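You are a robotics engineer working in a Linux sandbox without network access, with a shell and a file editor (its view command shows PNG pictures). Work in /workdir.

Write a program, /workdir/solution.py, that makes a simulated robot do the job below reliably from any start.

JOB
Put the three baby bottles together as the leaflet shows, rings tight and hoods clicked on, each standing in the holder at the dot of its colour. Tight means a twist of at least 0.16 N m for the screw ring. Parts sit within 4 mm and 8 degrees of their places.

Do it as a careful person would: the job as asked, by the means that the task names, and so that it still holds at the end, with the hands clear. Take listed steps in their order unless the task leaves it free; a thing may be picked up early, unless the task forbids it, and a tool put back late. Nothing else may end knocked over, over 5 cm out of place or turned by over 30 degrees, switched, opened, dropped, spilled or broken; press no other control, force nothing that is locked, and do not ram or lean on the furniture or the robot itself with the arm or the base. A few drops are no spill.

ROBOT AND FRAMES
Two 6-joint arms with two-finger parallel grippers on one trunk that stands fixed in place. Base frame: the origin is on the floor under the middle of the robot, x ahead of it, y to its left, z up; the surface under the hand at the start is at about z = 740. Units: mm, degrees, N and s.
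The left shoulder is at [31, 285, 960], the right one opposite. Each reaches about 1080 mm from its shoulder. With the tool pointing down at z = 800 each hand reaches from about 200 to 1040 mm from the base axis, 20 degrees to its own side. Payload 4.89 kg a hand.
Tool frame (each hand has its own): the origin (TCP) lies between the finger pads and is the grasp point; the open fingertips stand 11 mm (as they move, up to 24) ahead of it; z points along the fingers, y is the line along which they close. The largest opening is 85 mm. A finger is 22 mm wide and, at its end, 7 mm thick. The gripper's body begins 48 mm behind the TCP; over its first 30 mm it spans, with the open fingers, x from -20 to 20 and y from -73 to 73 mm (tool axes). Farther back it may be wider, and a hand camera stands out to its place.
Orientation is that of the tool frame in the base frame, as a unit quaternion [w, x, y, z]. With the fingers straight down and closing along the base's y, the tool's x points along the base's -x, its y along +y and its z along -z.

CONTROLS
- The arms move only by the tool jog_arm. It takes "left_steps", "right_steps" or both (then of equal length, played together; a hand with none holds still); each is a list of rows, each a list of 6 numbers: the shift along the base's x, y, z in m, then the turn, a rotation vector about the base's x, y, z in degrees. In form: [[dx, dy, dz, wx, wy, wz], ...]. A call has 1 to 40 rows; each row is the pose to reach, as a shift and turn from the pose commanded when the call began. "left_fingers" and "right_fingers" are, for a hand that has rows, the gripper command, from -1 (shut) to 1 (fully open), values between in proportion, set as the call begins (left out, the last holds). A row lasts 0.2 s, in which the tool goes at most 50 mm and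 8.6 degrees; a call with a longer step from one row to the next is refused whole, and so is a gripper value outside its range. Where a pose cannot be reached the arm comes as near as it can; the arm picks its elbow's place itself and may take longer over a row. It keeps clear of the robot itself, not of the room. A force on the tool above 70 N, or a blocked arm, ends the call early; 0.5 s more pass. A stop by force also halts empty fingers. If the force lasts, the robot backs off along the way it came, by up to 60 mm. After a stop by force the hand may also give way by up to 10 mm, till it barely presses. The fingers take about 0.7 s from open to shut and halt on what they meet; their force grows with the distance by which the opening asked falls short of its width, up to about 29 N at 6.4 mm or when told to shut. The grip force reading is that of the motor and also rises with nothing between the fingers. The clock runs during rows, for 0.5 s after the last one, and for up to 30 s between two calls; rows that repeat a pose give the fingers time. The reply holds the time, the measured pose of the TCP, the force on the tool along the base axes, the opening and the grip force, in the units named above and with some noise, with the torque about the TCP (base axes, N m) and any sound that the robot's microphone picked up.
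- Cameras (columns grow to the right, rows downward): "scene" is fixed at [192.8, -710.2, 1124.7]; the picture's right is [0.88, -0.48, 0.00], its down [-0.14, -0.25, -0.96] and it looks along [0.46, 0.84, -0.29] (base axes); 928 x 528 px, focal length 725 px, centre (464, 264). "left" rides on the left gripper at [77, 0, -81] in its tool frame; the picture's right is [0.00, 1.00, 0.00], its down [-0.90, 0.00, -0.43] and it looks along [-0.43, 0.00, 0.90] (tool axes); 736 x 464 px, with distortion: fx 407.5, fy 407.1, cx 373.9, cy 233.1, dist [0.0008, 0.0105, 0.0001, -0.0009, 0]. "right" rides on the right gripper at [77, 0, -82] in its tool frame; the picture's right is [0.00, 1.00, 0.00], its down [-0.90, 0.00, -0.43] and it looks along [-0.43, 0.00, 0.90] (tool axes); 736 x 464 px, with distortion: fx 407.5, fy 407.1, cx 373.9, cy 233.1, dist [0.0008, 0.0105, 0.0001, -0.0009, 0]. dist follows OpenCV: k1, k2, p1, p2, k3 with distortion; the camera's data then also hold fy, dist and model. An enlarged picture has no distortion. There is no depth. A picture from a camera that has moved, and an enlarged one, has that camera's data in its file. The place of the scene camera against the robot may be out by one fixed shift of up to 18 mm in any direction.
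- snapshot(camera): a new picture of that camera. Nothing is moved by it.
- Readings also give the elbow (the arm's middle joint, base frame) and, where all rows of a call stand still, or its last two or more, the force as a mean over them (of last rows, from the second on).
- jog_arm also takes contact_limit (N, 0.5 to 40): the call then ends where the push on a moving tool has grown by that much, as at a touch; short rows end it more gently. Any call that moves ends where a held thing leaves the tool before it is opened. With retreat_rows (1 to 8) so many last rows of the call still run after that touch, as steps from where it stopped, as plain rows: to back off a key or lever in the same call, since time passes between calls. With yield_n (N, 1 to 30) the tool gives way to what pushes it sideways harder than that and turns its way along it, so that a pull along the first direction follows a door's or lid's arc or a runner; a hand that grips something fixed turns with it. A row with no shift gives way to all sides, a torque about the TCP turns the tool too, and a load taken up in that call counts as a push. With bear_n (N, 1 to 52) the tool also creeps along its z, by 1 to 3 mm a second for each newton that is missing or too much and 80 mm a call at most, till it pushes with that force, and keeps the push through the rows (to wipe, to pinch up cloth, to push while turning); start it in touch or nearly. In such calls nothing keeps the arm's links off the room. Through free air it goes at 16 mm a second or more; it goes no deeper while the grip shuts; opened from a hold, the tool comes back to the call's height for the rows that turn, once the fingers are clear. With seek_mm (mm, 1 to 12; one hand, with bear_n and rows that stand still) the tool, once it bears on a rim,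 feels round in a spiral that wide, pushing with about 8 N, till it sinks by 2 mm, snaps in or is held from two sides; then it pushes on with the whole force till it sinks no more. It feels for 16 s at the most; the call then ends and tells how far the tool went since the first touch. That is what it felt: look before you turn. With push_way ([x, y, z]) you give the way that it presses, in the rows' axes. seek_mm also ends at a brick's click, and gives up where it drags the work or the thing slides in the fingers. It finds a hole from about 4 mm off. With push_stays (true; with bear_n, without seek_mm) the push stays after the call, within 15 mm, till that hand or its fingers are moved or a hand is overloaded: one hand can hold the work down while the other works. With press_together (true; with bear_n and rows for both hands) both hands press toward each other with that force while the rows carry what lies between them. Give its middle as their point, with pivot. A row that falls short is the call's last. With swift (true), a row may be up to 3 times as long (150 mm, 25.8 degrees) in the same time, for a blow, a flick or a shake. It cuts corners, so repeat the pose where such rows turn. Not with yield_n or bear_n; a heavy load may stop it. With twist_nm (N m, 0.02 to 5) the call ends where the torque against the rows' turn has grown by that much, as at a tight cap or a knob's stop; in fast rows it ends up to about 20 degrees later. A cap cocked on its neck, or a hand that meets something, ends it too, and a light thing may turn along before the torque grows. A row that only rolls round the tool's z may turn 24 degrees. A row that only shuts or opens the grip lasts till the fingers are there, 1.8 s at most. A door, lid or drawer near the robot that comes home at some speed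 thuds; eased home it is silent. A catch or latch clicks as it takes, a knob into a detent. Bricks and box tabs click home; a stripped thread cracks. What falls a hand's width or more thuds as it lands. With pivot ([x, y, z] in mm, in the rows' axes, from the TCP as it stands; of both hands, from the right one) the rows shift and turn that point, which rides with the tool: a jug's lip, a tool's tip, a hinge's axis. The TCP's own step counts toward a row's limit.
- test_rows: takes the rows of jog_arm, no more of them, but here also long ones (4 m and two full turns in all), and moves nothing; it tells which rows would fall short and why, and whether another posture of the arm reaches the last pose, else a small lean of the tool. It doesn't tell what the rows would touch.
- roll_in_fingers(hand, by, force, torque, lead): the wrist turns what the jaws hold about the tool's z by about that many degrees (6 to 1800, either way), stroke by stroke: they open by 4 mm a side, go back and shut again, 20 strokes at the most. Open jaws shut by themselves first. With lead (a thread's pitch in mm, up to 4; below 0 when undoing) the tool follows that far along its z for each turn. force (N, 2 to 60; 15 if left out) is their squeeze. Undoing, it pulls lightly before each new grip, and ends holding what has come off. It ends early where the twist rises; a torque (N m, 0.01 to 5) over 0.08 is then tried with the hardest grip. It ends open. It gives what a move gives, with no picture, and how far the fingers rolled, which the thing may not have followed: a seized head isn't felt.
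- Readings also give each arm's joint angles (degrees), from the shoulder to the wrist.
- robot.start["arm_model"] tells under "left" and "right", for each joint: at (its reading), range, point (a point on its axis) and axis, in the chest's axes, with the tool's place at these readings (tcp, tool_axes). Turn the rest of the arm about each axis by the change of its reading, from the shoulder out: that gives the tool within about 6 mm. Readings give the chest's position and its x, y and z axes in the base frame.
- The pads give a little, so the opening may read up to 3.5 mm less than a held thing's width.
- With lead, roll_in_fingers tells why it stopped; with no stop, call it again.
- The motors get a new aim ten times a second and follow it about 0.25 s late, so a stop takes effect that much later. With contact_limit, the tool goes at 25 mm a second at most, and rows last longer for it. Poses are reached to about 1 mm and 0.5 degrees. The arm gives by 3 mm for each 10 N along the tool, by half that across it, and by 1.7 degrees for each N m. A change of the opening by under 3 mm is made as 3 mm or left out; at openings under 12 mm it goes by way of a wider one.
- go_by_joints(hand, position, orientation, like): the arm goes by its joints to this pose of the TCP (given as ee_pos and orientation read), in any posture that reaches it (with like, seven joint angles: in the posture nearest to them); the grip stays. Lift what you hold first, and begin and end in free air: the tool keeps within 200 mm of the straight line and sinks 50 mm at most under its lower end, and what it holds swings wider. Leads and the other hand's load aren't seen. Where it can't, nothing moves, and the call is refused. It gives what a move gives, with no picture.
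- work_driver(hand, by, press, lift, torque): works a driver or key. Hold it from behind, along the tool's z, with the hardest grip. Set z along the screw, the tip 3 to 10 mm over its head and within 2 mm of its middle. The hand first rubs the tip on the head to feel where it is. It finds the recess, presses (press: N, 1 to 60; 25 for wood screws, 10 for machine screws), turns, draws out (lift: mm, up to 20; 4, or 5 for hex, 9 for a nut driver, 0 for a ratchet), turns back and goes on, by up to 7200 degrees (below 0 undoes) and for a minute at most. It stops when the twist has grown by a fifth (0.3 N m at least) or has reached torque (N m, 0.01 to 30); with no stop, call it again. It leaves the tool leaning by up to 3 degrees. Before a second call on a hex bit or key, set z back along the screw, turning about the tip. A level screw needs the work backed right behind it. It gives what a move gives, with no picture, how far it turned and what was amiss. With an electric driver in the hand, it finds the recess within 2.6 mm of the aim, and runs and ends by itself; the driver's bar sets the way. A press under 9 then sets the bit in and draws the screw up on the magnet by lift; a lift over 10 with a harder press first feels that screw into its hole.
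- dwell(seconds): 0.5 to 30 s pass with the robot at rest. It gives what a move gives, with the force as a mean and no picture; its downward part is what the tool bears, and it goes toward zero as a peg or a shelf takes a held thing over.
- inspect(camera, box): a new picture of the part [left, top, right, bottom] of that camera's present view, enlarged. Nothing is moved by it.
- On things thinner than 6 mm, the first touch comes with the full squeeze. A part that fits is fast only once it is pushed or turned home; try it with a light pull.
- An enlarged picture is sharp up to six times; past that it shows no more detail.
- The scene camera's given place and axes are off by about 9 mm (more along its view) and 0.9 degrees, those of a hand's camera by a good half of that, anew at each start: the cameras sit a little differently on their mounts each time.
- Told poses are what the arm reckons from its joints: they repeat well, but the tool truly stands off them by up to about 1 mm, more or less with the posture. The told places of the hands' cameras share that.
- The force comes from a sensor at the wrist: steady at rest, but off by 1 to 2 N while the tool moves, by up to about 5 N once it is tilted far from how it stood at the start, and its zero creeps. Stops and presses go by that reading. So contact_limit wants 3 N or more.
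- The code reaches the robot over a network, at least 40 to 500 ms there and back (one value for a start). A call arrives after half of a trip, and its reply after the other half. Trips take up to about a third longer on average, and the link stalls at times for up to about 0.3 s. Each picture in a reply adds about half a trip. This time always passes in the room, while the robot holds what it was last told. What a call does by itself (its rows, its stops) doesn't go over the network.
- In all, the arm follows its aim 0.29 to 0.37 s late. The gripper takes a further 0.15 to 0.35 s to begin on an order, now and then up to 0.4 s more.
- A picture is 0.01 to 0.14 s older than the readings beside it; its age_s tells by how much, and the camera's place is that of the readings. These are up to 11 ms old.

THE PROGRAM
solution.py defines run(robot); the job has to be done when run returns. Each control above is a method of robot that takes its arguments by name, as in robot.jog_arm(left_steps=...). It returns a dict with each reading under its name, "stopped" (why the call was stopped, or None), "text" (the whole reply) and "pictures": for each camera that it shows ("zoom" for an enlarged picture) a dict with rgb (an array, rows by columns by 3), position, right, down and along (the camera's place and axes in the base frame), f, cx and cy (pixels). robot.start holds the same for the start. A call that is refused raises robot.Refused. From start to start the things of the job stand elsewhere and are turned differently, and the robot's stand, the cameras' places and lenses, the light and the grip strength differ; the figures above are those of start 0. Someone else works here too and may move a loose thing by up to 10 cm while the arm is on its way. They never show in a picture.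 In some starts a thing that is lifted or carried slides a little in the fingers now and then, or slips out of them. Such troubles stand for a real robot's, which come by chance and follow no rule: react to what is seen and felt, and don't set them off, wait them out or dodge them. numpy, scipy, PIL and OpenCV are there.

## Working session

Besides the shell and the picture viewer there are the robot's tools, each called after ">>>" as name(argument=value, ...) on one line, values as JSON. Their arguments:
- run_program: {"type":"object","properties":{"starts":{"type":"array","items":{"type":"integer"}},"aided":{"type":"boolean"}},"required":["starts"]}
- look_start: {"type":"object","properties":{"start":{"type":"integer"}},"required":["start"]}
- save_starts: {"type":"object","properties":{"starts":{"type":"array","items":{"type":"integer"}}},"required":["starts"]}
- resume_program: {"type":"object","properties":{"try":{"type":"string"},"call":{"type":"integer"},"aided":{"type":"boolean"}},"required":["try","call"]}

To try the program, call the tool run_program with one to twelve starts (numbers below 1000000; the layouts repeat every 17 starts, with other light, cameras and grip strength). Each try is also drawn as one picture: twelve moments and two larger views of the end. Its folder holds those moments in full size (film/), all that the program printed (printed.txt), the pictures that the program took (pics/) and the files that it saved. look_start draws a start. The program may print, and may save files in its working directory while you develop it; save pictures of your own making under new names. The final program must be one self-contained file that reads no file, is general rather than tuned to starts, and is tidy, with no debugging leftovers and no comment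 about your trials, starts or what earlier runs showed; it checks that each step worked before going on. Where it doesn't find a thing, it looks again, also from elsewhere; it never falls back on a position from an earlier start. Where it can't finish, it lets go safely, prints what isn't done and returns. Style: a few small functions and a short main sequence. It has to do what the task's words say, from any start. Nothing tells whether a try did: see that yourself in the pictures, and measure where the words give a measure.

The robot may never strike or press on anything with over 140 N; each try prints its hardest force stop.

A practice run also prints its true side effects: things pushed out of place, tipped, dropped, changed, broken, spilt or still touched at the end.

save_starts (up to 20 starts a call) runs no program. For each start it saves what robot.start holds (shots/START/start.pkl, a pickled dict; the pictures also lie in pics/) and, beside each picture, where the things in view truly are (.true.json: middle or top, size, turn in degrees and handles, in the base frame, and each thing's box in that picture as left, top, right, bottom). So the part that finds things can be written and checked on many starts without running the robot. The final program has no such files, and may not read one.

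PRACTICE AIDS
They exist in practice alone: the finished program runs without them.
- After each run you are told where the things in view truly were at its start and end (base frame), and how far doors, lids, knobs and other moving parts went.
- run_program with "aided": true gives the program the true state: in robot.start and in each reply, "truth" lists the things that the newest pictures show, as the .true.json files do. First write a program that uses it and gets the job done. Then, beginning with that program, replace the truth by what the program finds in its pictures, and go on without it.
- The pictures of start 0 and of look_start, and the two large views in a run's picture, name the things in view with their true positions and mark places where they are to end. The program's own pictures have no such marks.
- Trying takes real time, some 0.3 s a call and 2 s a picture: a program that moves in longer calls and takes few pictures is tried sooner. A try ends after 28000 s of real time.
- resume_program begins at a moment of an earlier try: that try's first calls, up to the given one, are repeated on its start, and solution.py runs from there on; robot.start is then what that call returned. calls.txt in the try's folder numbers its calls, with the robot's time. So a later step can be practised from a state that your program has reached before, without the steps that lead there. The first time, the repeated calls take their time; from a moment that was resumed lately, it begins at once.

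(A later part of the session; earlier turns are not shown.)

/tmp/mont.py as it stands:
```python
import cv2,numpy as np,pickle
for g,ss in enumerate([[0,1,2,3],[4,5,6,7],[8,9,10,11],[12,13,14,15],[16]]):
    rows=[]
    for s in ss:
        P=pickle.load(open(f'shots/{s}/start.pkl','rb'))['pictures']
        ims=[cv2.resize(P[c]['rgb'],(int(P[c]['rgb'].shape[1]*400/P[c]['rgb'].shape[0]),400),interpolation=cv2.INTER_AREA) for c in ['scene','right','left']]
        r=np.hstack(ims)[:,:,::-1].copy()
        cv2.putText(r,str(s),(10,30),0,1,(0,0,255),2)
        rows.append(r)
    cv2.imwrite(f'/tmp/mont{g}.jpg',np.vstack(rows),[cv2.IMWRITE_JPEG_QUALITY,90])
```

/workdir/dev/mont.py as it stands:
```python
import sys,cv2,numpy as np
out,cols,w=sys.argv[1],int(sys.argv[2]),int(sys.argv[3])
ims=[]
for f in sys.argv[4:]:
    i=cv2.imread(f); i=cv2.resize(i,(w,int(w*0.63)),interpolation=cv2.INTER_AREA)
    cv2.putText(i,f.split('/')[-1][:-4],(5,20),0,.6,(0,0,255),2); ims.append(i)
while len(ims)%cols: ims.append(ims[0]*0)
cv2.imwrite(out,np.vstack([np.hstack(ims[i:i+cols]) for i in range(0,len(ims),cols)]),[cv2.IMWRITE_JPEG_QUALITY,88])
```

```bash
cd /workdir; for s in 8 0 5 3; do echo "=== $s"; grep -n "looking again\|^Trouble" runs/015_start$s/printed.txt | cut -c1-170 | sed 's/; looking again.//' | awk -F: '{k=$2 $3; if(k!=p) print; else printf "+"; p=k}'; done
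```

```text
=== 8
242:The teal bottle, at its ring: the teal bottle has moved
++++++++412:The yellow bottle, at its ring: the yellow bottle has moved
++++++++574:The pink bottle, at its ring: the pink bottle has moved
=== 0
205:The teal bottle, at its teat: the right arm was stopped in row 2 (right hand): the held thing left the tool; the commanded pose is now the measured one; looking again
230:The teal bottle, at its teat: the right arm was stopped in row 1 (right hand): the held thing left the tool; the commanded pose is now the measured one; looking again
337:The teal bottle, at its teat: the fingers missed the teat
383:The teal bottle, at its teat: the teat is not where it was
424:The teal bottle, at its teat: something is in the way of the teat
668:The pink bottle, at its teat: the teat would not stand
++++++++1740:The yellow bottle, at its ring: the yellow bottle has moved
++++++++=== 5
79:The yellow bottle, at its bottle: the yellow bottle is not where it was
+170:The teal bottle, at its vent: the fingers missed the vent
272:The teal bottle, at its teat: the left arm was stopped in row 4 (left hand): the held thing left the tool; the commanded pose is now the measured one
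342:The yellow bottle, at its teat: no way to take the teat and stand it up
432:The yellow bottle, at its teat: the teat is not where it was
447:The yellow bottle, at its vent: no vent is to be seen
++++530:The pink bottle, at its teat: the teat has moved
+573:The pink bottle, at its teat: no way to take the teat and stand it up
++++++=== 3
149:The yellow bottle, at its bottle: the yellow bottle would not go onto its seat
316:The yellow bottle, at its teat: the right arm was stopped in row 4 (right hand): the held thing left the tool; the commanded pose is now the measured one; looking aga
406:The yellow bottle, at its teat: the right arm was stopped in row 2 (right hand): the held thing left the tool; the commanded pose is now the measured one; looking aga
515:The pink bottle, at its teat: the left arm was stopped in row 3 (left hand): the held thing left the tool; the commanded pose is now the measured one
621:The teal bottle, at its ring: the teal bottle has moved
++++++++
```

```bash
cd /workdir; for s in 8 0 5 3; do ls -l --time-style=full-iso runs/015_start$s/pics | awk 'NR>1{print $7}' | sort | sed -n '1p;$p' | tr '\n' ' '; ls runs/015_start$s/pics/*.png | wc -l; done; sed -n 196,232p runs/015_start0/printed.txt | cut -c1-200 | grep -v "  <"; echo; sed -n 262,272p runs/015_start5/printed.txt | cut -c1-200; echo;  sed -n 309,316p runs/015_start3/printed.txt | cut -c1-200; sed -n 399,406p runs/015_start3/printed.txt | cut -c1-200; sed -n 508,515p runs/015_start3/printed.txt | cut -c1-200
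```

```text
00:00:00.000000000 00:00:00.000000000 266
00:00:00.000000000 00:00:00.000000000 507
00:00:00.000000000 00:00:00.000000000 426
00:00:00.000000000 00:00:00.000000000 260
 323  621.8    = study <teat [524.4  -3.2 750.5] t0 s0.88 [err [ 0.4 -0.2  0.5] true tilt 0]> 
 323  621.8   = examine <teat [524.5  -3.2 750. ] t0 s0.87 [err [ 0.5 -0.2  0. ] true tilt 0]> 
 326  626.3    = refind <teat [524.6  -2.7 750. ] t0 s0.73 [err [0.6 0.3 0. ] true tilt 0]> 
 329  634.1      approach right [524.6  -2.7 778.2] short -0.9 off [-0.2  0.3 -0.9] F [-0.4  0.9  0.7]
 330  635.5      fingers right 22 -> 22.6 10.6 F [0.2 0.7 1.1]
 331  636.6      * stopped in row 2 (right hand): the held thing left the tool; the commanded pose is now the measured one [] [524.   -2.6 789.4] F [-0.6  0.2  0.4]
 331  636.6    !! take the right arm was stopped in row 2 (right hand): the held thing left the tool; the commanded pose is now the measured one
 331  636.6   !! do_step the right arm was stopped in row 2 (right hand): the held thing left the tool; the commanded pose is now the measured one
The teal bottle, at its teat: the right arm was stopped in row 2 (right hand): the held thing left the tool; the commanded pose is now the measured one; looking again.
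 331  636.6  clear_hands 
 337  647.9  survey 
 365  686.2  H[636.7  89.4 756. ] 0.01 [[626.0, 90.0, 767.0]] leaflet [828. 107. 740.]
 365  686.2  built {'teal': ['bottle', 'vent'], 'yellow': ['bottle', 'vent'], 'pink': ['bottle', 'vent']}
 365  686.2  do_step  teat teal
 373  705.0    = study <teat [524.2  -3.  750.6] t0 s0.86 [err [ 0.3 -0.1  0.6] true tilt 0]> 
 373  705.0   = examine <teat [524.3  -3.1 750. ] t0 s0.85 [err [ 0.3 -0.1  0. ] true tilt 0]> 
 376  712.3    = refind <teat [524.9  -3.2 750. ] t0 s0.73 [err [ 0.9 -0.2  0. ] true tilt 0]> 
 379  720.1      approach right [524.9  -3.2 778.2] short -0.5 off [ 0.2  0.2 -0.5] F [0.4 0.3 1. ]
 380  722.9      fingers right 22 -> 25.4 0.3 F [ 0.2 -0.2  1.2]
 381  723.7      * stopped in row 1 (right hand): the held thing left the tool; the commanded pose is now the measured one [] [524.9  -2.9 783.2] F [0.3 0.8 0.3]
 381  723.7    !! take the right arm was stopped in row 1 (right hand): the held thing left the tool; the commanded pose is now the measured one
 381  723.7   !! do_step the right arm was stopped in row 1 (right hand): the held thing left the tool; the commanded pose is now the measured one
The teal bottle, at its teat: the right arm was stopped in row 1 (right hand): the held thing left the tool; the commanded pose is now the measured one; looking again.
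 381  723.7  clear_hands 
 381  723.7   put_away right

 430  745.9   examine  <teat [596.7   0.6 750.8] t1 s0.75 [err [-0.1 -0.4  0.8] true tilt 0]> left
 437  758.4    = study <teat [596.9   0.2 751.2] t0 s0.83 [err [-0.1 -0.7  1.2] true tilt 0]> 
 437  758.4   = examine <teat [596.8   0.2 750. ] t0 s0.85 [err [-0.2 -0.8  0. ] true tilt 0]> 
 437  758.4   take  <teat [596.8   0.2 750. ] t0 s0.85 [err [-0.2 -0.8  0. ] true tilt 0]> <left h8 lean0 op43 m8 tilt0>
 440  764.8    = refind <teat [597.4  -0.  750. ] t0 s0.77 [err [ 0.4 -1.   0. ] true tilt 0]> 
 443  772.0      approach left [597.4  -0.  778.2] short 0.7 off [0.2 0.7 0.7] F [-0.3  0.   0.2]
 444  773.4      fingers left 22 -> 23.2 3.4 F [-0.1  0.1  0.2]
 445  774.8      * stopped in row 4 (left hand): the held thing left the tool; the commanded pose is now the measured one [] [597.5   0.7 798.4] F [ 0.2  0.2 -0.7]
 445  774.8    !! take the left arm was stopped in row 4 (left hand): the held thing left the tool; the commanded pose is now the measured one
 445  774.8   !! do_step the left arm was stopped in row 4 (left hand): the held thing left the tool; the commanded pose is now the measured one
The teal bottle, at its teat: the left arm was stopped in row 4 (left hand): the held thing left the tool; the commanded pose is now the measured one; looking again.

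 440  747.8   take  <teat [650.5 -78.5 750. ] t0 s0.85 [err [0.5 1.5 0. ] true tilt 0]> <right h8 lean0 op43 m8 tilt0>
 443  751.4    = refind <teat [650.5 -78.6 750. ] t0 s0.75 [err [0.5 1.4 0. ] true tilt 0]> 
 446  758.2      approach right [650.5 -78.6 778.2] short 0.2 off [ 0.4 -0.1  0.2] F [ 0.  -1.2  0.3]
 447  759.5      fingers right 22 -> 23.7 3.9 F [-0.4 -1.  -0.1]
 448  761.5      * stopped in row 4 (right hand): the held thing left the tool; the commanded pose is now the measured one [] [650.6 -78.9 798.7] F [-0.7 -1.  -0.8]
 448  761.5    !! take the right arm was stopped in row 4 (right hand): the held thing left the tool; the commanded pose is now the measured one
 448  761.5   !! do_step the right arm was stopped in row 4 (right hand): the held thing left the tool; the commanded pose is now the measured one
The yellow bottle, at its teat: the right arm was stopped in row 4 (right hand): the held thing left the tool; the commanded pose is now the measured one; looking again.
 509  846.0   take  <teat [650.4 -77.4 750. ] t0 s0.85 [err [1.4 1.6 0. ] true tilt 0]> <right h8 lean0 op43 m8 tilt0>
 512  849.3    = refind <teat [650.3 -78.  750. ] t0 s0.74 [err [1.3 1.  0. ] true tilt 0]> 
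 515  856.2      approach right [650.3 -78.  778.2] short -0.5 off [-0.2 -0.6 -0.5] F [-0.8 -1.6  0.4]
 516  858.2      fingers right 22 -> 21.6 9.9 F [-0.8 -1.3  0. ]
 517  859.0      * stopped in row 2 (right hand): the held thing left the tool; the commanded pose is now the measured one [] [650.  -78.4 786.4] F [-0.1 -1.2 -0.3]
 517  859.0    !! take the right arm was stopped in row 2 (right hand): the held thing left the tool; the commanded pose is now the measured one
 517  859.0   !! do_step the right arm was stopped in row 2 (right hand): the held thing left the tool; the commanded pose is now the measured one
The yellow bottle, at its teat: the right arm was stopped in row 2 (right hand): the held thing left the tool; the commanded pose is now the measured one; looking again.
 604  990.0   take  <teat [ 664.1 -134.5  750. ] t0 s0.84 [err [1.1 1.5 0. ] true tilt 0]> <left h8 lean0 op43 m8 tilt0>
 609 1000.4    = refind <teat [ 662.8 -135.6  750. ] t0 s0.80 [err [-0.2  0.4  0. ] true tilt 0]> 
 612 1007.4      approach left [ 662.8 -135.6  778.2] short 0.9 off [-0.1 -0.5  0.9] F [0.  0.3 0.9]
 613 1009.5      fingers left 22 -> 19.5 21.1 F [-0.2  0.2  0.6]
 614 1010.4      * stopped in row 3 (left hand): the held thing left the tool; the commanded pose is now the measured one [] [ 662.8 -136.3  792.3] F [-0.3 -0.2  0.5]
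 614 1010.4    !! take the left arm was stopped in row 3 (left hand): the held thing left the tool; the commanded pose is now the measured one
 614 1010.4   !! do_step the left arm was stopped in row 3 (left hand): the held thing left the tool; the commanded pose is now the measured one
The pink bottle, at its teat: the left arm was stopped in row 3 (left hand): the held thing left the tool; the commanded pose is now the measured one; looking again.
```

```bash
cd /workdir; grep -l "teat" runs/00*/solution.py runs/010*/solution.py runs/013*/solution.py; for r in 006_start8 007_start8 010_start8; do echo == $r; grep -n "gap 1[0-9]\.\|gap 2[0-9]\.\|teat" runs/$r/printed.txt | cut -c1-250 | head -14; done; grep -h "fingers.* 22 ->" runs/01[45]*/printed.txt | awk '{print $7, $8}' | tr '\n' ';'
```

```text
== 006_start8
5:bottle teat [609.0, -87.0, 768.0] 0
8:bottle teat [550.0, -212.0, 763.0] 20
11:bottle teat [538.0, -97.0, 768.0] 0
== 007_start8
14:29 grip 84.5 [609.4, -87.0, 778.7] F [-0.29, -0.19, 0.37] M [0.02, -0.01, -0.01] gap 18.4 27.0 []
15:30 lift 86.0 [608.7, -87.4, 949.9] F [-0.4, 0.2, 0.0] M [-0.04, -0.06, -0.02] gap 18.0 27.0 []
19:37 down 93.3 [689.5, 234.3, 900.6] F [-0.5, -0.2, 1.4] M [0.01, -0.05, -0.01] gap 18.0 26.6 ['stopped in row 1 (right hand): the force on the tool changed by as much as was asked; the commanded pose now l']
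20:38 press 95.6 [689.8, 234.7, 900.5] F [-0.96, -0.81, 9.83] M [0.09, -0.04, -0.01] gap 18.0 26.7 []
22:    [('baby bottle', [692.0, 238.0, 811.0], 0, -118.0), ('bottle teat', [686.0, 233.0, 888.0], 10, -148.0), ('vent insert', [692.0, 237.0, 862.0], 0, -100.0)]
== 010_start8
23.6 3.4;23.6 3.0;23.6 5.1;23.6 3.1;22.6 10.6;25.4 0.3;32.0 0.1;22.6 5.2;24.2 10.5;23.0 3.0;23.0 3.3;23.0 2.6;23.0 3.3;25.4 11.4;25.4 11.3;25.4 11.5;25.4 12.0;25.0 11.7;25.0 12.3;25.0 12.2;25.0 11.5;25.4 11.5;25.0 12.0;25.4 11.1;25.4 11.8;25.4 11.6;25.4 11.0;25.4 11.3;25.4 11.7;25.4 11.3;25.4 11.6;25.4 11.4;25.0 11.6;25.4 10.9;25.4 11.2;25.4 11.5;25.4 12.0;25.4 11.1;25.0 12.7;25.4 10.9;25.4 11.7;25.0 12.3;25.0 12.0;25.4 11.3;25.4 11.0;25.4 12.1;25.0 11.2;25.4 11.3;25.0 10.6;25.0 12.3;25.4 11.1;25.4 11.2;25.0 12.1;25.0 11.7;25.4 11.6;25.4 11.5;25.4 11.8;25.0 11.5;23.1 3.0;23.7 3.9;21.6 9.9;22.8 3.3;19.5 21.1;23.1 4.5;23.2 3.4;23.2 4.1;23.2 3.4;23.2 2.7;22.8 3.5;23.6 2.9;23.6 3.8;23.6 3.5;23.2 2.0;
```

```bash
cd /workdir; sed -n '232,250p;325,338p;365,425p' runs/015_start0/printed.txt | cut -c1-200 | grep -v "      <\|= take\|= move_part\|= study"
```

```text
 381  723.7   put_away right
 381  723.7    put_down right <right h8 lean0 op43 m5 tilt0> <teat [556. 303. 750.] t0 s0.73 [err [ 32. 306.  -1.] true tilt 0]>
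 382  725.4       * stopped in row 4 (right hand): the held thing left the tool; the commanded pose is now the measured one [] [524.6  -3.3 894. ] F [0.5 0.6 0.3]
 382  725.4     !! put_down the right arm was stopped in row 4 (right hand): the held thing left the tool; the commanded pose is now the measured one
 382  725.4    put_down right <right h8 lean0 op43 m8 tilt0> <teat [756.  63. 750.] t0 s0.73 [err [233.  67.   0.] true tilt 0]>
 386  731.2      = refind None 
 386  731.2      = refind None 
 386  731.2      = refind None 
 386  731.2      = refind None 
 386  731.2      = refind None 
 386  731.2      = refind None 
 386  731.2      = refind None 
 386  731.2      = refind None 
 386  731.2      = refind None 
 386  731.2      = refind None 
 386  731.2      !! check_hold the teat is not seen in the fingers
 386  731.2     !! put_down the teat is not seen in the fingers
 386  731.2    put_down right <right h8 lean0 op43 m8 tilt0> <teat [756.   3. 750.] t0 s0.73 [err [233.   7.   0.] true tilt 0]>
 390  736.5      = refind None 
 438  809.8  built {'teal': ['bottle', 'vent'], 'yellow': ['bottle', 'vent'], 'pink': ['bottle', 'vent']}
 438  809.8  do_step  teat teal
 438  809.8   examine  <teat [523.2  -4.3 751.4] t0 s0.76 [err [ 0.3 -0.2  1.4] true tilt 0]> right
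 446  827.9   = examine <teat [523.4  -3.6 750. ] t0 s0.86 [err [0.4 0.4 0. ] true tilt 0]> 
 446  827.9   take  <teat [523.4  -3.6 750. ] t0 s0.86 [err [0.4 0.4 0. ] true tilt 0]> <right h8 lean0 op43 m8 tilt0>
 449  832.8    = refind <teat [523.8  -3.2 750. ] t0 s0.73 [err [0.8 0.8 0. ] true tilt 0]> 
 452  840.6      approach right [523.8  -3.2 778.2] short 0.5 off [0.5 0.2 0.5] F [0.1 0.2 1.3]
 453  843.3      * stopped in row 1 (right hand): the held thing left the tool; the commanded pose is now the measured one [] [524.3  -3.  778.7] F [0.2 0.4 1.4]
 453  843.3      fingers right 22 -> 32.0 0.1 F [0.2 0.4 1.4]
 453  843.3    !! take the fingers missed the teat
 453  843.3   !! do_step the fingers missed the teat
The teal bottle, at its teat: the fingers missed the teat; looking again.
 453  843.3  clear_hands 
 507  931.5     = refind <teat [641.2 176.1 953.6] t4 s0.77 [err [ 7.5  0.1 -9.5] true tilt 1]> 
 507  931.5     = refind <teat [643.3 175.9 950.6] t0 s0.92 [err [  8.4  -0.1 -12.4] true tilt 1]> 
 507  931.5     = refind <teat [640.8 176.  955.4] t1 s0.80 [err [ 6.   0.  -7.6] true tilt 1]> 
 507  931.5     = refind <teat [643.1 174.9 952. ] t12 s0.85 [err [  4.2  -1.1 -11.4] true tilt 1]> 
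 507  931.5     = refind None 
 507  931.5     = refind <teat [643.5 175.8 952.6] t12 s0.85 [err [  4.8  -0.2 -10.8] true tilt 1]> 
 507  931.5    = check_hold 12.81 
 507  931.5    = sight_holder None 
 507  931.5        H[636.4  90.1 756. ] -0.06
 509  938.2      approach right [629.2 175.  906.6] short -0.3 off [ 0.2 -0.6 -0.3] F [0.2 0.5 0.5]
 509  938.2   = lower_onto <teat [636.5 176.1 868. ] t0 s0.00 [err [  7.5   1.1 -10. ] true tilt 2]> 
 512  942.9   off_seat  right <teat [636.5 176.1 868. ] t0 s0.00 [err [ 87.5   5.1 126. ] true tilt 110]>
 513  942.9    = refind None 
 513  942.9    examine  <teat [636.5 176.1 868. ] t0 s0.00 [err [ 87.5   5.1 126. ] true tilt 110]> right
 520  955.8     !! examine the teat is not where it was
 520  955.8    !! off_seat the teat is not where it was
 520  955.8   !! do_step the teat is not where it was
The teal bottle, at its teat: the teat is not where it was; looking again.
 520  955.8  clear_hands 
 522  962.6  survey 
 548  997.5  H[636.7  90.  756. ] 0.01 [[626.0, 90.0, 767.0]] leaflet [828. 107. 740.]
 548  997.5  built {'teal': ['bottle', 'vent'], 'yellow': ['bottle', 'vent'], 'pink': ['bottle', 'vent']}
 548  997.5  do_step  teat teal
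 548  997.5   examine  <teat [544.1 173.8 755. ] t14 s0.71 [err [-9.2  3.5 12.4] true tilt 110]> left
 554 1011.3   = examine <teat [542.7 174.6 755.9] t12 s0.65 [err [-10.    3.6  13.5] true tilt 110]> 
 554 1011.3   move_part  <teat [542.7 174.6 755.9] t12 s0.65 [err [-10.    3.6  13.5] true tilt 110]> 
 554 1011.3    take  <teat [542.7 174.6 755.9] t12 s0.65 [err [-10.    3.6  13.5] true tilt 110]> <left h8 lean0 op43 m9 tilt12>
 557 1019.2     = refind <teat [542.7 174.4 755.9] t12 s0.66 [err [-9.9  3.4 13.5] true tilt 110]> 
 560 1027.0       approach left [537.  174.4 783.6] short 0.1 off [-0.5 -1.   0. ] F [ 0.2 -1.1  0.3]
 561 1028.5       fingers left 22 -> 24.2 10.5 F [ 0.4 -0.4  0.9]
 563 1031.7    put_down left <left h8 lean0 op43 m8 tilt0> <teat [756.  63. 750.] t0 s0.65 [err [ 229. -103.  -85.] true tilt 112]>
 567 1037.0      = refind None 
 567 1037.0      = refind <teat [756.4  64.1 812.3] t20 s0.87 [err [-8.5 11.6 16.3] true tilt 121]> 
 567 1037.0      = refind <teat [756.7  64.  812. ] t20 s0.87 [err [-8.1 11.6 15.9] true tilt 121]> 
 567 1037.0      = refind <teat [756.3  64.  812.4] t20 s0.87 [err [-8.5 11.6 16.3] true tilt 121]> 
 567 1037.0      = refind <teat [756.6  64.  812. ] t20 s0.88 [err [-8.2 11.6 15.9] true tilt 121]> 
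 567 1037.0      = refind <teat [757.3  63.7 811. ] t19 s0.89 [err [-7.4 11.3 15. ] true tilt 121]> 
 567 1037.0      = refind <teat [756.8  63.9 811.8] t20 s0.88 [err [-8.  11.5 15.7] true tilt 121]> 
 567 1037.0      = refind <teat [759.6  62.8 808.1] t19 s0.90 [err [-5.1 10.4 12.1] true tilt 121]> 
 567 1037.0      = refind None 
 567 1037.0      = refind <teat [758.5  63.1 809.1] t19 s0.93 [err [-6.1 10.6 13.1] true tilt 121]> 
 567 1037.0     = check_hold 11.43 
 569 1042.4       * stopped in row 10 (left hand): the force on the tool changed by as much as was asked; the commanded pose now l [] [762.6  59.7 790.1] F [-0.6  0.1  0.7]
 569 1042.4       approach left [762.9  59.7 774.3] short 15.8 off [-0.3  0.  15.8] F [-0.6  0.1  0.7]
 570 1044.0     !! put_down something is in the way of the teat
 570 1044.0    !! move_part something is in the way of the teat
 570 1044.0   !! do_step something is in the way of the teat
The teal bottle, at its teat: something is in the way of the teat; looking again.
 570 1044.0  clear_hands 
```

```bash
cd /workdir; sed -n '560,640p' runs/015_start0/printed.txt | cut -c1-200 | grep -v "      <\|= take\|= move_part\|= study\|^.\{12\} *move_part\|^.\{12\} *examine" | head -48
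```

```text
 764 1405.7    take  <teat [ 549.7 -109.9  766.6] t111 s0.91 [err [0.7 0.3 0.1] true tilt 110]> <right h9.5 lean100 op43 m8 tilt11>
 767 1413.8     = refind <teat [ 549.8 -109.8  766.6] t111 s0.88 [err [0.9 0.4 0.1] true tilt 110]> 
 770 1421.6       approach right [ 543.7 -121.2  784. ] short 0.5 off [ 0.1 -0.2  0.5] F [-0.4  0.6  1.5]
 771 1423.8       fingers right 22 -> 25.4 11.4 F [-0.6  0.3  4. ]
 773 1427.1    put_down right <right h9.5 lean100 op43 m10 tilt10> <teat [ 754. -177.  767.] t90 s0.91 [err [204. -35. -85.] true tilt 110]>
 777 1433.4      = refind <teat [ 752.7 -175.   826.6] t90 s0.84 [err [ 0.7  2.  -0.5] true tilt 89]> 
 777 1433.4      = refind <teat [ 753.2 -175.   827.3] t104 s0.90 [err [ 1.7  2.  -3.9] true tilt 89]> 
 777 1433.4      = refind <teat [ 754.5 -175.   822.2] t98 s0.89 [err [ 2.6  2.  -7.3] true tilt 89]> 
 777 1433.4      = refind <teat [ 754.2 -175.   823. ] t99 s0.89 [err [ 2.5  2.  -6.8] true tilt 89]> 
 777 1433.4      = refind <teat [ 754.4 -175.   822.5] t98 s0.89 [err [ 2.6  2.  -7.1] true tilt 89]> 
 777 1433.4      = refind <teat [ 754.5 -175.   821.9] t98 s0.88 [err [ 2.7  2.  -7.5] true tilt 89]> 
 777 1433.4      = refind <teat [ 754.3 -175.   822.6] t99 s0.89 [err [ 2.5  2.  -7.1] true tilt 89]> 
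 777 1433.4      = refind <teat [ 753.1 -175.   828.1] t105 s0.90 [err [ 1.6  2.  -3.5] true tilt 89]> 
 777 1433.4      = refind <teat [ 754.4 -175.   822.6] t99 s0.89 [err [ 2.6  2.  -7.1] true tilt 89]> 
 777 1433.4      = refind <teat [ 754.7 -175.   821.2] t97 s0.87 [err [ 2.8  2.  -8. ] true tilt 89]> 
 777 1433.4     = check_hold 9.32 
 779 1440.2       approach right [ 751.6 -179.3  793. ] short -0.5 off [-0.  -0.4 -0.5] F [-0.2 -0.2  0.9]
 782 1444.9    = put_down <teat [ 754.1 -177.5  766.5] t90 s0.89 [err [3.1 1.5 6.4] true tilt 110]> 
 790 1458.5   = examine <teat [ 750.4 -179.7  766.3] t110 s0.86 [err [ 0.5 -0.2  0. ] true tilt 110]> 
 790 1458.5    take  <teat [ 750.4 -179.7  766.3] t110 s0.86 [err [ 0.5 -0.2  0. ] true tilt 110]> <right h9.5 lean100 op43 m10 tilt10>
 793 1467.2     = refind <teat [ 750.5 -179.7  766.3] t110 s0.92 [err [ 0.6 -0.2  0. ] true tilt 110]> 
 796 1474.9       approach right [ 737.8 -179.4  783.9] short 0.0 off [-0.7  0.1 -0.1] F [0.  0.7 0.7]
 797 1477.1       fingers right 22 -> 25.4 11.3 F [-0.4  0.8  3.7]
 799 1480.3    put_down right <right h9.5 lean100 op43 m10 tilt10> <teat [ 754. -177.  767.] t90 s0.86 [err [ 20.   1. -86.] true tilt 110]>
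 803 1485.0      = refind <teat [ 753.9 -174.8  826.5] t90 s0.85 [err [ 0.9  2.2 -0.6] true tilt 90]> 
 803 1485.0      = refind <teat [ 754.9 -174.9  825.1] t101 s0.89 [err [ 2.2  2.1 -5.2] true tilt 90]> 
 803 1485.0      = refind <teat [ 755.6 -174.9  822.2] t97 s0.88 [err [ 2.8  2.1 -7.1] true tilt 90]> 
 803 1485.0      = refind <teat [ 755.4 -174.8  823. ] t98 s0.89 [err [ 2.5  2.1 -6.3] true tilt 90]> 
 803 1485.0      = refind <teat [ 755.  -174.9  824.9] t100 s0.89 [err [ 2.2  2.1 -5.4] true tilt 90]> 
 803 1485.0      = refind <teat [ 755.7 -174.8  822.3] t97 s0.88 [err [ 2.8  2.1 -7.1] true tilt 90]> 
 803 1485.0      = refind <teat [ 755.5 -174.8  822.8] t98 s0.88 [err [ 2.7  2.1 -6.7] true tilt 90]> 
 803 1485.0      = refind <teat [ 755.4 -174.8  823.1] t98 s0.89 [err [ 2.6  2.1 -6.5] true tilt 90]> 
 803 1485.0      = refind <teat [ 755.5 -174.9  822.5] t97 s0.88 [err [ 2.7  2.1 -6.8] true tilt 90]> 
 803 1485.0      = refind <teat [ 755.7 -174.9  821.9] t96 s0.88 [err [ 2.8  2.1 -7. ] true tilt 90]> 
 803 1485.0     = check_hold 8.12 
 805 1491.8       approach right [ 751.5 -178.9  790.5] short -1.1 off [ 0.7 -0.  -1.1] F [-0.7 -0.7  0.5]
 808 1496.5    = put_down <teat [ 754.7 -177.1  765.9] t90 s0.89 [err [3.7 2.  5.9] true tilt 110]> 
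 816 1510.0   = examine <teat [ 750.3 -178.9  766.3] t110 s0.85 [err [0.4 0.2 0. ] true tilt 110]> 
 816 1510.0    take  <teat [ 750.3 -178.9  766.3] t110 s0.85 [err [0.4 0.2 0. ] true tilt 110]> <right h9.5 lean100 op43 m10 tilt10>
 819 1518.6     = refind <teat [ 750.4 -178.9  766.3] t110 s0.93 [err [0.5 0.3 0. ] true tilt 110]> 
 822 1526.8       approach right [ 737.7 -178.8  783.9] short 0.2 off [-0.9  0.1  0. ] F [-0.3  1.2  1.5]
 823 1529.0       fingers right 22 -> 25.4 11.5 F [-0.2  0.7  3.6]
 825 1532.2    put_down right <right h9.5 lean100 op43 m10 tilt10> <teat [ 754. -177.  767.] t90 s0.85 [err [ 20.   1. -86.] true tilt 110]>
 829 1536.7      = refind <teat [ 753.4 -174.6  826.3] t90 s0.84 [err [ 0.4  2.3 -0.7] true tilt 90]> 
 829 1536.7      = refind <teat [ 753.8 -174.7  828.2] t104 s0.90 [err [ 1.4  2.3 -3.2] true tilt 90]> 
 829 1536.7      = refind <teat [ 755.6 -174.7  821.1] t96 s0.88 [err [ 2.7  2.3 -7.9] true tilt 90]> 
 829 1536.7      = refind <teat [ 755.1 -174.7  823.1] t99 s0.87 [err [ 2.3  2.3 -6.6] true tilt 90]> 
 829 1536.7      = refind <teat [ 754.7 -174.7  824.7] t101 s0.88 [err [ 2.   2.3 -5.6] true tilt 90]> 
```

```bash
cd /workdir; sed -n '70,80p;160,170p' runs/015_start5/printed.txt | cut -c1-200 | grep -v "      <"; echo; sed -n '108,149p' runs/015_start3/printed.txt | cut -c1-200 | grep -v "      <\|sight_h\| \* st"; grep -h "mount" runs/015*/printed.txt; cd runs;  python3 ../dev/mont.py ../tmp/a.jpg 6 260 $(ls 015_start0/fit_0507* | head -2) $(ls 015_start0/fit_0554*) $(ls 015_start0/fit_0567* | head -2) $(ls 015_start8/fit_1189* | head -2) $(ls 015_start5/fit_1697* | head -2) $(ls 015_start5/fit_*study* | sed -n 3,6p) $(ls 015_start8/fit_03[6-9]* | tail -1)  $(ls 015_start0/fit_0777* | head -2)
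```

```text
 146  255.9     = check_hold 0.91 
 148  261.5       * stopped in row 17 (left hand): the force on the tool changed by as much as was asked; the commanded pose now l [] [788.3 117.9 866.6] F [ 0.7  2.2 -0.1]
 148  261.5       approach left [788.1 117.9 865.4] short 1.2 off [0.2 0.  1.2] F [ 0.7  2.2 -0.1]
 151  266.0    = put_down <yellow bottle [804.7 112.7 751.2] t0 s0.53 [err [ 2.7 -1.1  1.2] true tilt 0]> 
 151  266.0   = move_part <yellow bottle [804.7 112.7 751.2] t0 s0.53 [err [ 2.7 -1.1  1.2] true tilt 0]> 
 151  266.0   examine  <yellow bottle [804.7 112.7 751.2] t0 s0.53 [err [ 2.7 -1.1  1.2] true tilt 0]> left
 160  282.7    = study <yellow bottle [802.  111.8 752.6] t1 s0.79 [err [-0.2 -1.4  2.6] true tilt 0]> 
 160  282.7    !! examine the yellow bottle is not where it was
 160  282.7   !! do_step the yellow bottle is not where it was
The yellow bottle, at its bottle: the yellow bottle is not where it was; looking again.
 160  282.7  clear_hands 
 274  482.0  do_step  vent teal
 274  482.0   examine  <vent [560.3 238.6 750.9] t0 s1.00 [err [-0.8 -0.5  0.9] true tilt 0]> left
 283  501.6    = study <vent [561.3 238.8 751.2] t2 s1.00 [err [ 0.5 -0.5  1.2] true tilt 0]> 
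 283  501.6   = examine <vent [561.8 238.4 750. ] t0 s1.00 [err [ 0.8 -0.6  0. ] true tilt 0]> 
 283  501.6   take  <vent [561.8 238.4 750. ] t0 s1.00 [err [ 0.8 -0.6  0. ] true tilt 0]> <left h15 lean0 op52 m12 tilt0>
 286  505.1    = refind <vent [561.4 238.4 750. ] t0 s1.00 [err [ 0.4 -0.6  0. ] true tilt 0]> 
 289  511.6      approach left [561.4 238.4 784. ] short -0.5 off [-0.3  0.1 -0.5] F [-0.2 -0.3  0. ]
 290  513.4      fingers left 0 -> 0.0 29.7 F [-0.2 -0.2  0. ]
 290  513.4    !! take the fingers missed the vent
 290  513.4   !! do_step the fingers missed the vent
The teal bottle, at its vent: the fingers missed the vent; looking again.

 163  277.0      fingers left 0 -> 47.1 31.8 F [-0.2  0.   0.5]
 165  279.7   = take left 
 165  279.7   lower_onto left bottle yellow P[726.  120.1 989.3]
 169  285.7     = refind <yellow bottle [725.5 119.2 905.8] t0 s0.93 [err [-0.4  0.3  4.8] true tilt 0]> 
 169  285.7    = check_hold 0.87 
 169  285.7        H[724.9 119.6 756. ] -256.69
 171  292.1      approach left [724.9 120.  839.8] short 4.7 off [ 0.2 -0.3  4.7] F [-0.2 -0.1  1.5]
 176  296.7     = refind <yellow bottle [725.9 119.6 905.3] t0 s0.93 [err [-0.4 -0.5  4.3] true tilt 0]> 
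 176  296.7    = check_hold 0.32 
 176  296.7        H[724.8 119.9 756. ] -256.64
 178  302.9      approach left [724.8 120.6 839.8] short 4.7 off [ 0.6 -0.3  4.7] F [0.2 0.3 1.1]
 183  307.8     = refind <yellow bottle [725.4 119.5 905.4] t0 s0.92 [err [-1.   0.3  4.4] true tilt 0]> 
 183  307.8    = check_hold 0.13 
 183  307.8        H[724.8 120.  756. ] -256.59
 185  312.3      approach left [726.4 120.7 839.8] short 29.2 off [ 0.3 -0.6 29.2] F [-0.6 -0.4  1.6]
 190  317.0     = refind <yellow bottle [725.9 119.7 905.5] t0 s0.93 [err [-1.1  0.7  4.5] true tilt 0]> 
 190  317.0    = check_hold 0.32 
 190  317.0        H[724.5 120.2 756. ] -256.61
 192  321.4      approach left [723.3 120.6 839.8] short 29.1 off [ 0.8 -0.5 29.1] F [ 0.5 -0.7  1. ]
 197  326.1     = refind <yellow bottle [725.  119.9 905.7] t0 s0.93 [err [-0.9 -0.5  4.7] true tilt 0]> 
 197  326.1    = check_hold 0.21 
 197  326.1        H[724.6 119.9 756. ] -256.61
 199  330.4      approach left [724.9 122.  839.8] short 30.3 off [ 0.1  0.1 30.3] F [ 0.1 -0.6 -0.2]
 204  335.1     = refind <yellow bottle [726.3 119.1 905.7] t1 s0.92 [err [-0.2 -0.1  4.7] true tilt 0]> 
 204  335.1    = check_hold 0.26 
 204  335.1        H[724.5 120.6 756. ] -256.48
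 206  341.3      approach left [724.7 120.  839.8] short 4.6 off [ 0.6 -0.2  4.6] F [-0.3  0.4  1.5]
 207  342.6    !! lower_onto the yellow bottle would not go onto its seat
 207  342.6   !! do_step the yellow bottle would not go onto its seat
The yellow bottle, at its bottle: the yellow bottle would not go onto its seat; looking again.
  23   35.6     mount [-4.8 -3.9  1.5 -0.  -0.3  0.3] white [-1.8 -1.2] H[636.5  89.7 756. ] -0.08
  43   68.6     mount [-2.   1.  -5.4  0.4  0.4  0.4] white [-1.6  0.6] H[636.1  89.2 756. ] 0.00
2260 4308.9      * stopped in row 12 (left hand): the torque grew by the amount asked; the commanded pose is now the measured one [] [637.1 177.1 877.1] F [ 0.7 -1.9 -0.4]
2264 4317.4      * stopped in row 2 (left hand): the torque grew by the amount asked; the commanded pose is now the measured one [] [636.8 177.5 879.8] F [-0.3 -0.3 -0.8]
  17   21.1     mount [-0.  -1.2 -9.1  0.1  0.1  0.1] white [ 1.3 -3.6] H[726.2 120.1 756. ] -256.79
  39   57.9     mount [-0.3  1.  -1.7 -0.2 -0.  -0.3] white [ 1.9 -2.5] H[724.9 119.6 756. ] -256.73
1091 1717.3      * stopped in row 12 (left hand): the torque grew by the amount asked; the commanded pose is now the measured one [] [723.9 120.8 876.9] F [-0.9 -0.5  0.1]
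1095 1724.9      * stopped in row 3 (left hand): the torque grew by the amount asked; the commanded pose is now the measured one [] [724.  119.9 879.6] F [-1.  -0.9  0.8]
1181 1893.0      * stopped in row 12 (left hand): the torque grew by the amount asked; the commanded pose is now the measured one [] [808.4 138.9 878.8] F [-1.1 -0.7  1. ]
1185 1900.9      * stopped in row 3 (left hand): the torque grew by the amount asked; the commanded pose is now the measured one [] [807.9 138.5 879.3] F [-0.3 -0.7  0.5]
  23   32.0     mount [ 6.5 -1.3 -4.9 -0.3  0.5  0.6] white [-0.8 -2.4] H[685.7 139.9 756. ] -0.07
  43   62.0     mount [-2.   3.4  0.1 -0.4 -0.1  0.4] white [-0.2 -2.1] H[686.5 138.8 756. ] -0.08
1659 2715.7      * stopped in row 12 (left hand): the torque grew by the amount asked; the commanded pose is now the measured one [] [686.  226.6 878.5] F [-0.3  1.7 -0.2]
1663 2723.5      * stopped in row 3 (left hand): the torque grew by the amount asked; the commanded pose is now the measured one [] [686.6 226.3 879. ] F [-0.1  0.9  0.9]
  23   30.3     mount [ 6.6  2.8 -8.3  0.2 -0.  -0.4] white [ 1.6 -5.3] H[689.1 150.  756. ] -2.30
  43   59.2     mount [-1.1 -1.4  9.7  0.5 -0.4 -0.3] white [-0.2 -4. ] H[687.6 151.1 756. ] -2.28
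1152 1764.7      * stopped in row 12 (left hand): the torque grew by the amount asked; the commanded pose is now the measured one [] [685.2  64.1 879.3] F [-0.1  0.7 -0.8]
1156 1772.4      * stopped in row 3 (left hand): the torque grew by the amount asked; the commanded pose is now the measured one [] [685.1  64.3 879.5] F [ 0.8  0.4 -0.6]
```

View /workdir/tmp/a.jpg

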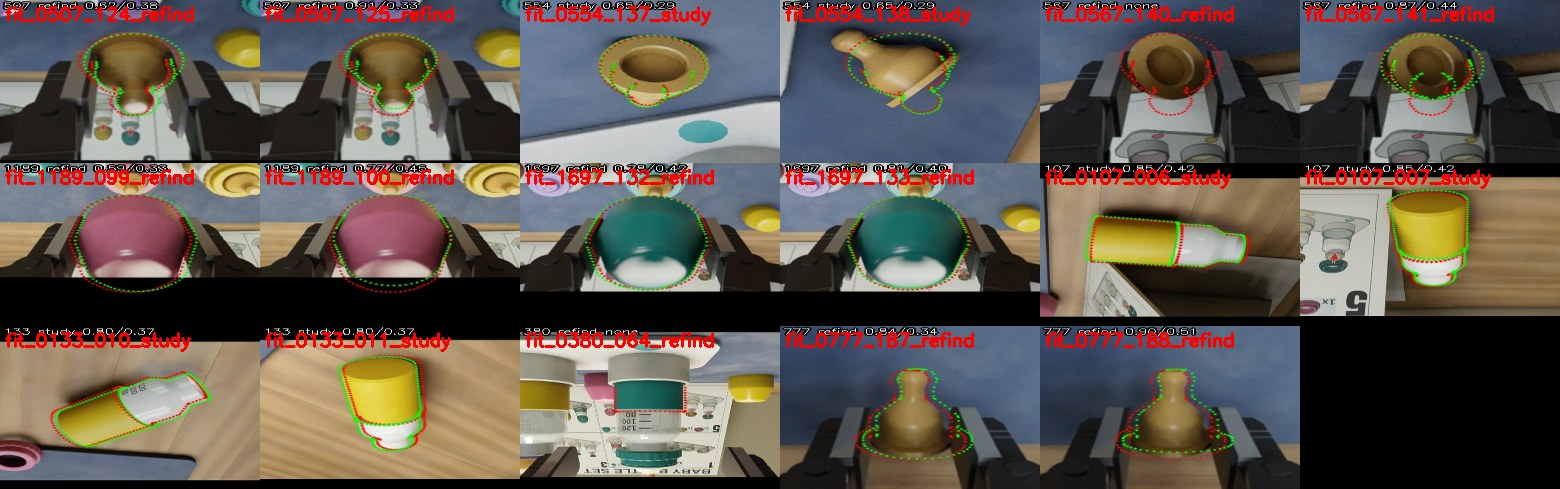

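```bash
cd /workdir; sed -n '70,108p' runs/015_start3/printed.txt | cut -c1-180 | grep -v "      <\|sight_h\| \* st\|= take\|move_part" | tail -18; sed -n '171,190p' runs/015_start5/printed.txt | cut -c1-180 | grep "vent\|H\["; sed -n '425,447p' runs/015_start5/printed.txt | cut -c1-180 | grep -v "hood\|ring"; cd runs;  python3 ../dev/mont.py ../tmp/a.jpg 6 260 $(ls 015_start5/fit_0160* ) $(ls 015_start5/fit_0286*) $(ls 015_start3/fit_0169* | head -1) $(ls 015_start3/fit_009[0-9]* 015_start3/fit_008[0-9]* | tail -2)
```

```text
 142  238.0      = refind <yellow bottle [629.1 217.3 811.5] t7 s0.97 [err [0.8 0.3 1.1] true tilt 0]> 
 142  238.0      = refind <yellow bottle [629.1 217.3 811.5] t7 s0.97 [err [0.8 0.3 1.1] true tilt 0]> 
 142  238.0      = refind <yellow bottle [629.1 217.3 811.5] t7 s0.97 [err [0.8 0.3 1.1] true tilt 0]> 
 142  238.0      = refind <yellow bottle [629.1 217.3 811.5] t7 s0.97 [err [0.8 0.3 1.1] true tilt 0]> 
 142  238.0      = refind <yellow bottle [629.1 217.3 811.5] t7 s0.97 [err [0.8 0.3 1.1] true tilt 0]> 
 142  238.0      = refind <yellow bottle [629.1 217.3 811.5] t7 s0.97 [err [0.8 0.3 1.1] true tilt 0]> 
 142  238.0      = refind <yellow bottle [629.1 217.3 811.5] t7 s0.97 [err [0.8 0.3 1.1] true tilt 0]> 
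 142  238.0      = refind <yellow bottle [629.1 217.3 811.5] t7 s0.97 [err [0.8 0.3 1.1] true tilt 0]> 
 142  238.0     = check_hold 7.37 
 144  243.3       approach left [617.2 216.9 825.6] short 2.8 off [0.6 0.3 2.8] F [ 3.6 -0.7 -1.1]
 147  247.3    = put_down <yellow bottle [624.1 217.7 752.8] t0 s0.97 [err [7.  0.5 2.8] true tilt 0]> 
 147  247.3   examine  <yellow bottle [624.1 217.7 752.8] t0 s0.97 [err [7.  0.5 2.8] true tilt 0]> left
 156  264.2    = study <yellow bottle [616.7 217.3 752.3] t0 s0.83 [err [-0.2  0.5  2.3] true tilt 0]> 
 156  264.2   = examine <yellow bottle [617.  217.6 750. ] t0 s0.81 [err [-0.   0.6  0. ] true tilt 0]> 
 156  264.2   take  <yellow bottle [617.  217.6 750. ] t0 s0.81 [err [-0.   0.6  0. ] true tilt 0]> <left h74 lean0 op67 m12 tilt0>
 159  267.7    = refind <yellow bottle [617.5 217.2 750. ] t0 s0.74 [err [0.5 0.2 0. ] true tilt 0]> 
 162  275.1      approach left [617.5 217.2 833.3] short 0.4 off [0.4 0.5 0.4] F [-0.3 -0.1  0.8]
 163  277.0      fingers left 0 -> 47.1 31.8 F [-0.2  0.   0.5]
 324  556.7  H[686.  139.7 756. ] 0.07 [[676.0, 140.0, 767.0]] leaflet [886. 140. 740.]
 324  556.7      <vent [592.8 208.5 751.2] t3 s1.00 [err [ 0.3 -0.3  1.2] true tilt 0]>
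 324  556.7      <vent [562.9 325.6 750.1] t2 s1.00 [err [-0.3 -0.5  0.1] true tilt 0]>
 324  556.7      <vent [527.2 457.7 741.6] t12 s0.99 [err [-0.5  0.6 -3.6] true tilt 32]>
 324  556.7  do_step  vent teal
 324  556.7   examine  <vent [592.8 208.5 751.2] t3 s1.00 [err [ 0.3 -0.3  1.2] true tilt 0]> left
 330  574.0    = study <vent [592.5 209.1 751.4] t2 s1.00 [err [ 0.7 -0.3  1.4] true tilt 0]> 
 683 1181.3   off_seat  right <teat [685.7 139.9 868. ] t0 s0.00 [err [ -0.3 -86.1   0. ] true tilt 0]>
 684 1181.3    = refind None 
 684 1181.3    examine  <teat [685.7 139.9 868. ] t0 s0.00 [err [ -0.3 -86.1   0. ] true tilt 0]> right
 691 1192.9     = study <teat [685.  140.  866.8] t2 s0.00 [err [ -0.4 -85.6  -1.2] true tilt 0]> 
 691 1192.9     !! examine the teat is not where it was
 691 1192.9    !! off_seat the teat is not where it was
 691 1192.9   !! do_step the teat is not where it was
The yellow bottle, at its teat: the teat is not where it was; looking again.
 691 1192.9  clear_hands 
 693 1199.5  survey 
 746 1269.8  H[686.5 139.7 756. ] 0.01 [[676.0, 140.0, 767.0]] leaflet [886. 140. 740.]
 746 1269.8      <teat [613.5  74.  766.9] t109 s0.83 [err [-0.4 -0.3  0.9] true tilt 110]>
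 746 1269.8      <teat [592.5 106.6 767.6] t111 s0.85 [err [ 0.7 -0.4  1. ] true tilt 110]>
 746 1269.8  built {'teal': ['bottle', 'vent', 'teat'], 'yellow': ['bottle'], 'pink': ['bottle', 'vent']}
 746 1269.8  do_step  vent yellow
 746 1269.8   !! do_step no vent is to be seen
The yellow bottle, at its vent: no vent is to be seen; looking again.
```

View /workdir/tmp/a.jpg

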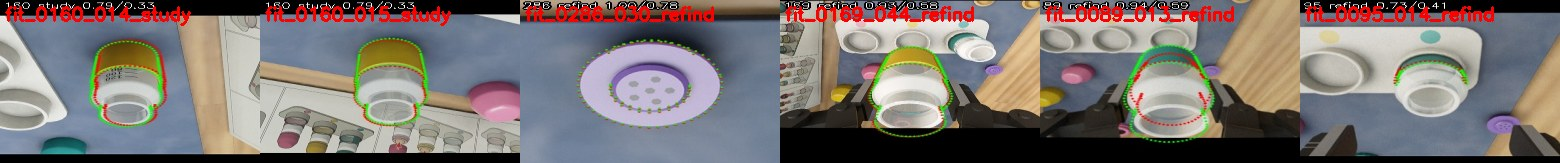

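```bash
cd /workdir; ls runs/015_start5/pics | sort -n | head -12 | tr '\n' ' '; cat runs/015_start5/pics/$(ls runs/015_start5/pics | grep zoom.json | sort -n | head -1); echo; grep -n "inspect\|snapshot" runs/015_start5/calls.txt | head -8; cat dev/t_outline.py | head -50; du -sh runs; df -h . | tail -1
```

```text
000_left.json 000_left.png 000_right.json 000_right.png 000_scene.json 000_scene.png 006_right.json 006_right.png 010_right.json 010_right.png 014_right.json 014_right.png {"position": [605.5, 26.4, 1048.0], "right": [0.3397, 0.9405, -0.0021], "down": [0.7415, -0.2665, 0.6157], "along": [0.5785, -0.2107, -0.788], "f": 848.9, "cx": 370.4, "cy": 229.6, "age_s": 0.052}
5:5 7.7 s snapshot
8:8 12.9 s snapshot
11:11 16.9 s snapshot
14:14 20.8 s snapshot
17:17 24.2 s snapshot
20:20 28.3 s snapshot
23:23 32.1 s snapshot
28:28 42.8 s snapshot
exec(open('/workdir/dev/t_util.py').read())
import pickle,json
cal=pickle.load(open('tmp/cal.pkl','rb'))
OUTLINES['teat']=[(0,0),(0,17),(2,17),(2,12.7),(13,12.7),(15.5,11.8),(23,5.2),(27,4.7),(31.5,5.8),(35,4.3),(36,3),(36,0)]
OUTLINES['bottle']=[(0, 0), (0, 25.9), (59, 25.9), (59, 24), (84, 24), (96, 16.5), (110, 16.5), (110, 0)]; SLEEVE_TOP=59
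OUTLINES['hood']=[(0, 0), (0, 24.8), (22, 24.8), (42, 16.5), (45, 13), (45, 0)]
def colour_at(v,P):
    pts=P+np.array([heading(a)*17 for a in range(0,360,30)])[:,None]
    ch=v.sample(v.chroma,pts); return max(COLOURS,key=lambda c:tint(ch,c).sum())
items=[]
for s in data.RUNS:
    d=data.load(s)
    for l in d['log']:
        t=l['tag']
        if not isinstance(t,dict) or t['tilt'] or (s,l['hand']) in((20,'left'),(28,'right')): continue
        v=View(l['pic'],l['pose'],*cal[s,l['hand']]); k=KIND[t['name']]
        P=np.array([*t['centre'][:2],t['foot_top_z'][0]])
        c={'vent':'purple','teat':'tan'}.get(k) or colour_at(v,P+[0,0,15])
        items.append([v,Part(k,c,P),SHIFTS[:2],P,1])
for f,kind,col,xy in [('003_start0/pics/016','vent','purple',(523,183)),('003_start0/pics/020','teat','tan',(524,-3)),('004_start0/pics/004','ring','yellow',(595,-195)),('004_start0/pics/008','hood','teal',(663,-91)),('004_start0/pics/011','bottle','teal',(770,-86))]:
    pic=filepic(f'runs/{f}_zoom.png'); sn=[g for g in sorted(glob.glob(f'runs/{f[:-4]}/*.json')) if g<f'runs/{f}' and 'zoom' not in g and 'true' not in g][-1]
    h='left' if 'left' in sn else 'right'; c=json.load(open(sn))
    R=np.array([c['right'],c['down'],c['along']]).T@np.array([[0,1,0],[-.9026,0,-.4305],[-.4305,0,.9026]])
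    P=np.array([*xy,750.5]); items.append([View(pic,(np.zeros(3),R),*cal[0,h]),Part(kind,col,P),SHIFTS[1:],P,3])
for k in OUTLINES:
    its=[i for i in items if i[1].kind==k]
    for it in range(4):
        mesh.cache_clear(); distance_table.cache_clear()
        O=np.array(OUTLINES[k],float); n=len(O); A=[];B=[];W=[]
        for i in its:
            v,p=i[:2]; p=i[1]=fit(p,[v],i[2],(1.5,1.2,1),True)
            P,N,off,cl=edge_offsets(p,v,1.0,True)
            o=P-p.foot; h=o[:,2]; r=np.hypot(o[:,0],o[:,1]); sp=o*[1,1,0]/r[:,None]; nh=N[:,2]; nr=(N*sp).sum(1)
            q=np.c_[h,r]; D=np.diff(O,axis=0); f=np.clip(((q[:,None]-O[:-1])*D).sum(2)/(D*D).sum(1),0,1); e=np.linalg.norm(O[:-1]+f[...,None]*D-q[:,None],axis=2); j=e.argmin(1); f=f[np.arange(len(j)),j]
            J=np.zeros((len(j),n,2)); J[np.arange(len(j)),j]=(1-f)[:,None]*np.c_[nh,nr]; J[np.arange(len(j)),j+1]+=f[:,None]*np.c_[nh,nr]
            A.append(J.reshape(len(j),-1));B.append(off);W.append(cl*i[4]/(1+(off/.35)**2))
        A=np.vstack(A);B=np.concatenate(B);W=np.concatenate(W)
        dx=np.linalg.solve((A.T*W)@A+4*np.eye(2*n),(A.T*W)@B).reshape(n,2)
        O+=dx; OUTLINES[k]=[tuple(x) for x in O]
    print(k,len(its),[(round(float(a),1),round(float(b),1)) for a,b in O])
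    E=np.array([i[1].foot-i[3] for i in its if i[4]==1]); print('  err mean',E.mean(0),'std',E.std(0),'max',abs(E).max(0),'score',np.percentile([i[1].score for i in its],[0,25,50]))
T=[crop(i[0],i[1],380,1.1) for i in items[-5:]]+[crop(i[0],i[1],380,1.1) for k in OUTLINES for i in [x for x in items if x[1].kind==k][2:5:2]][:7]
sheet(T,4)
1.5G	runs
/dev/vda        252G  2.9G   79G   4% /
```

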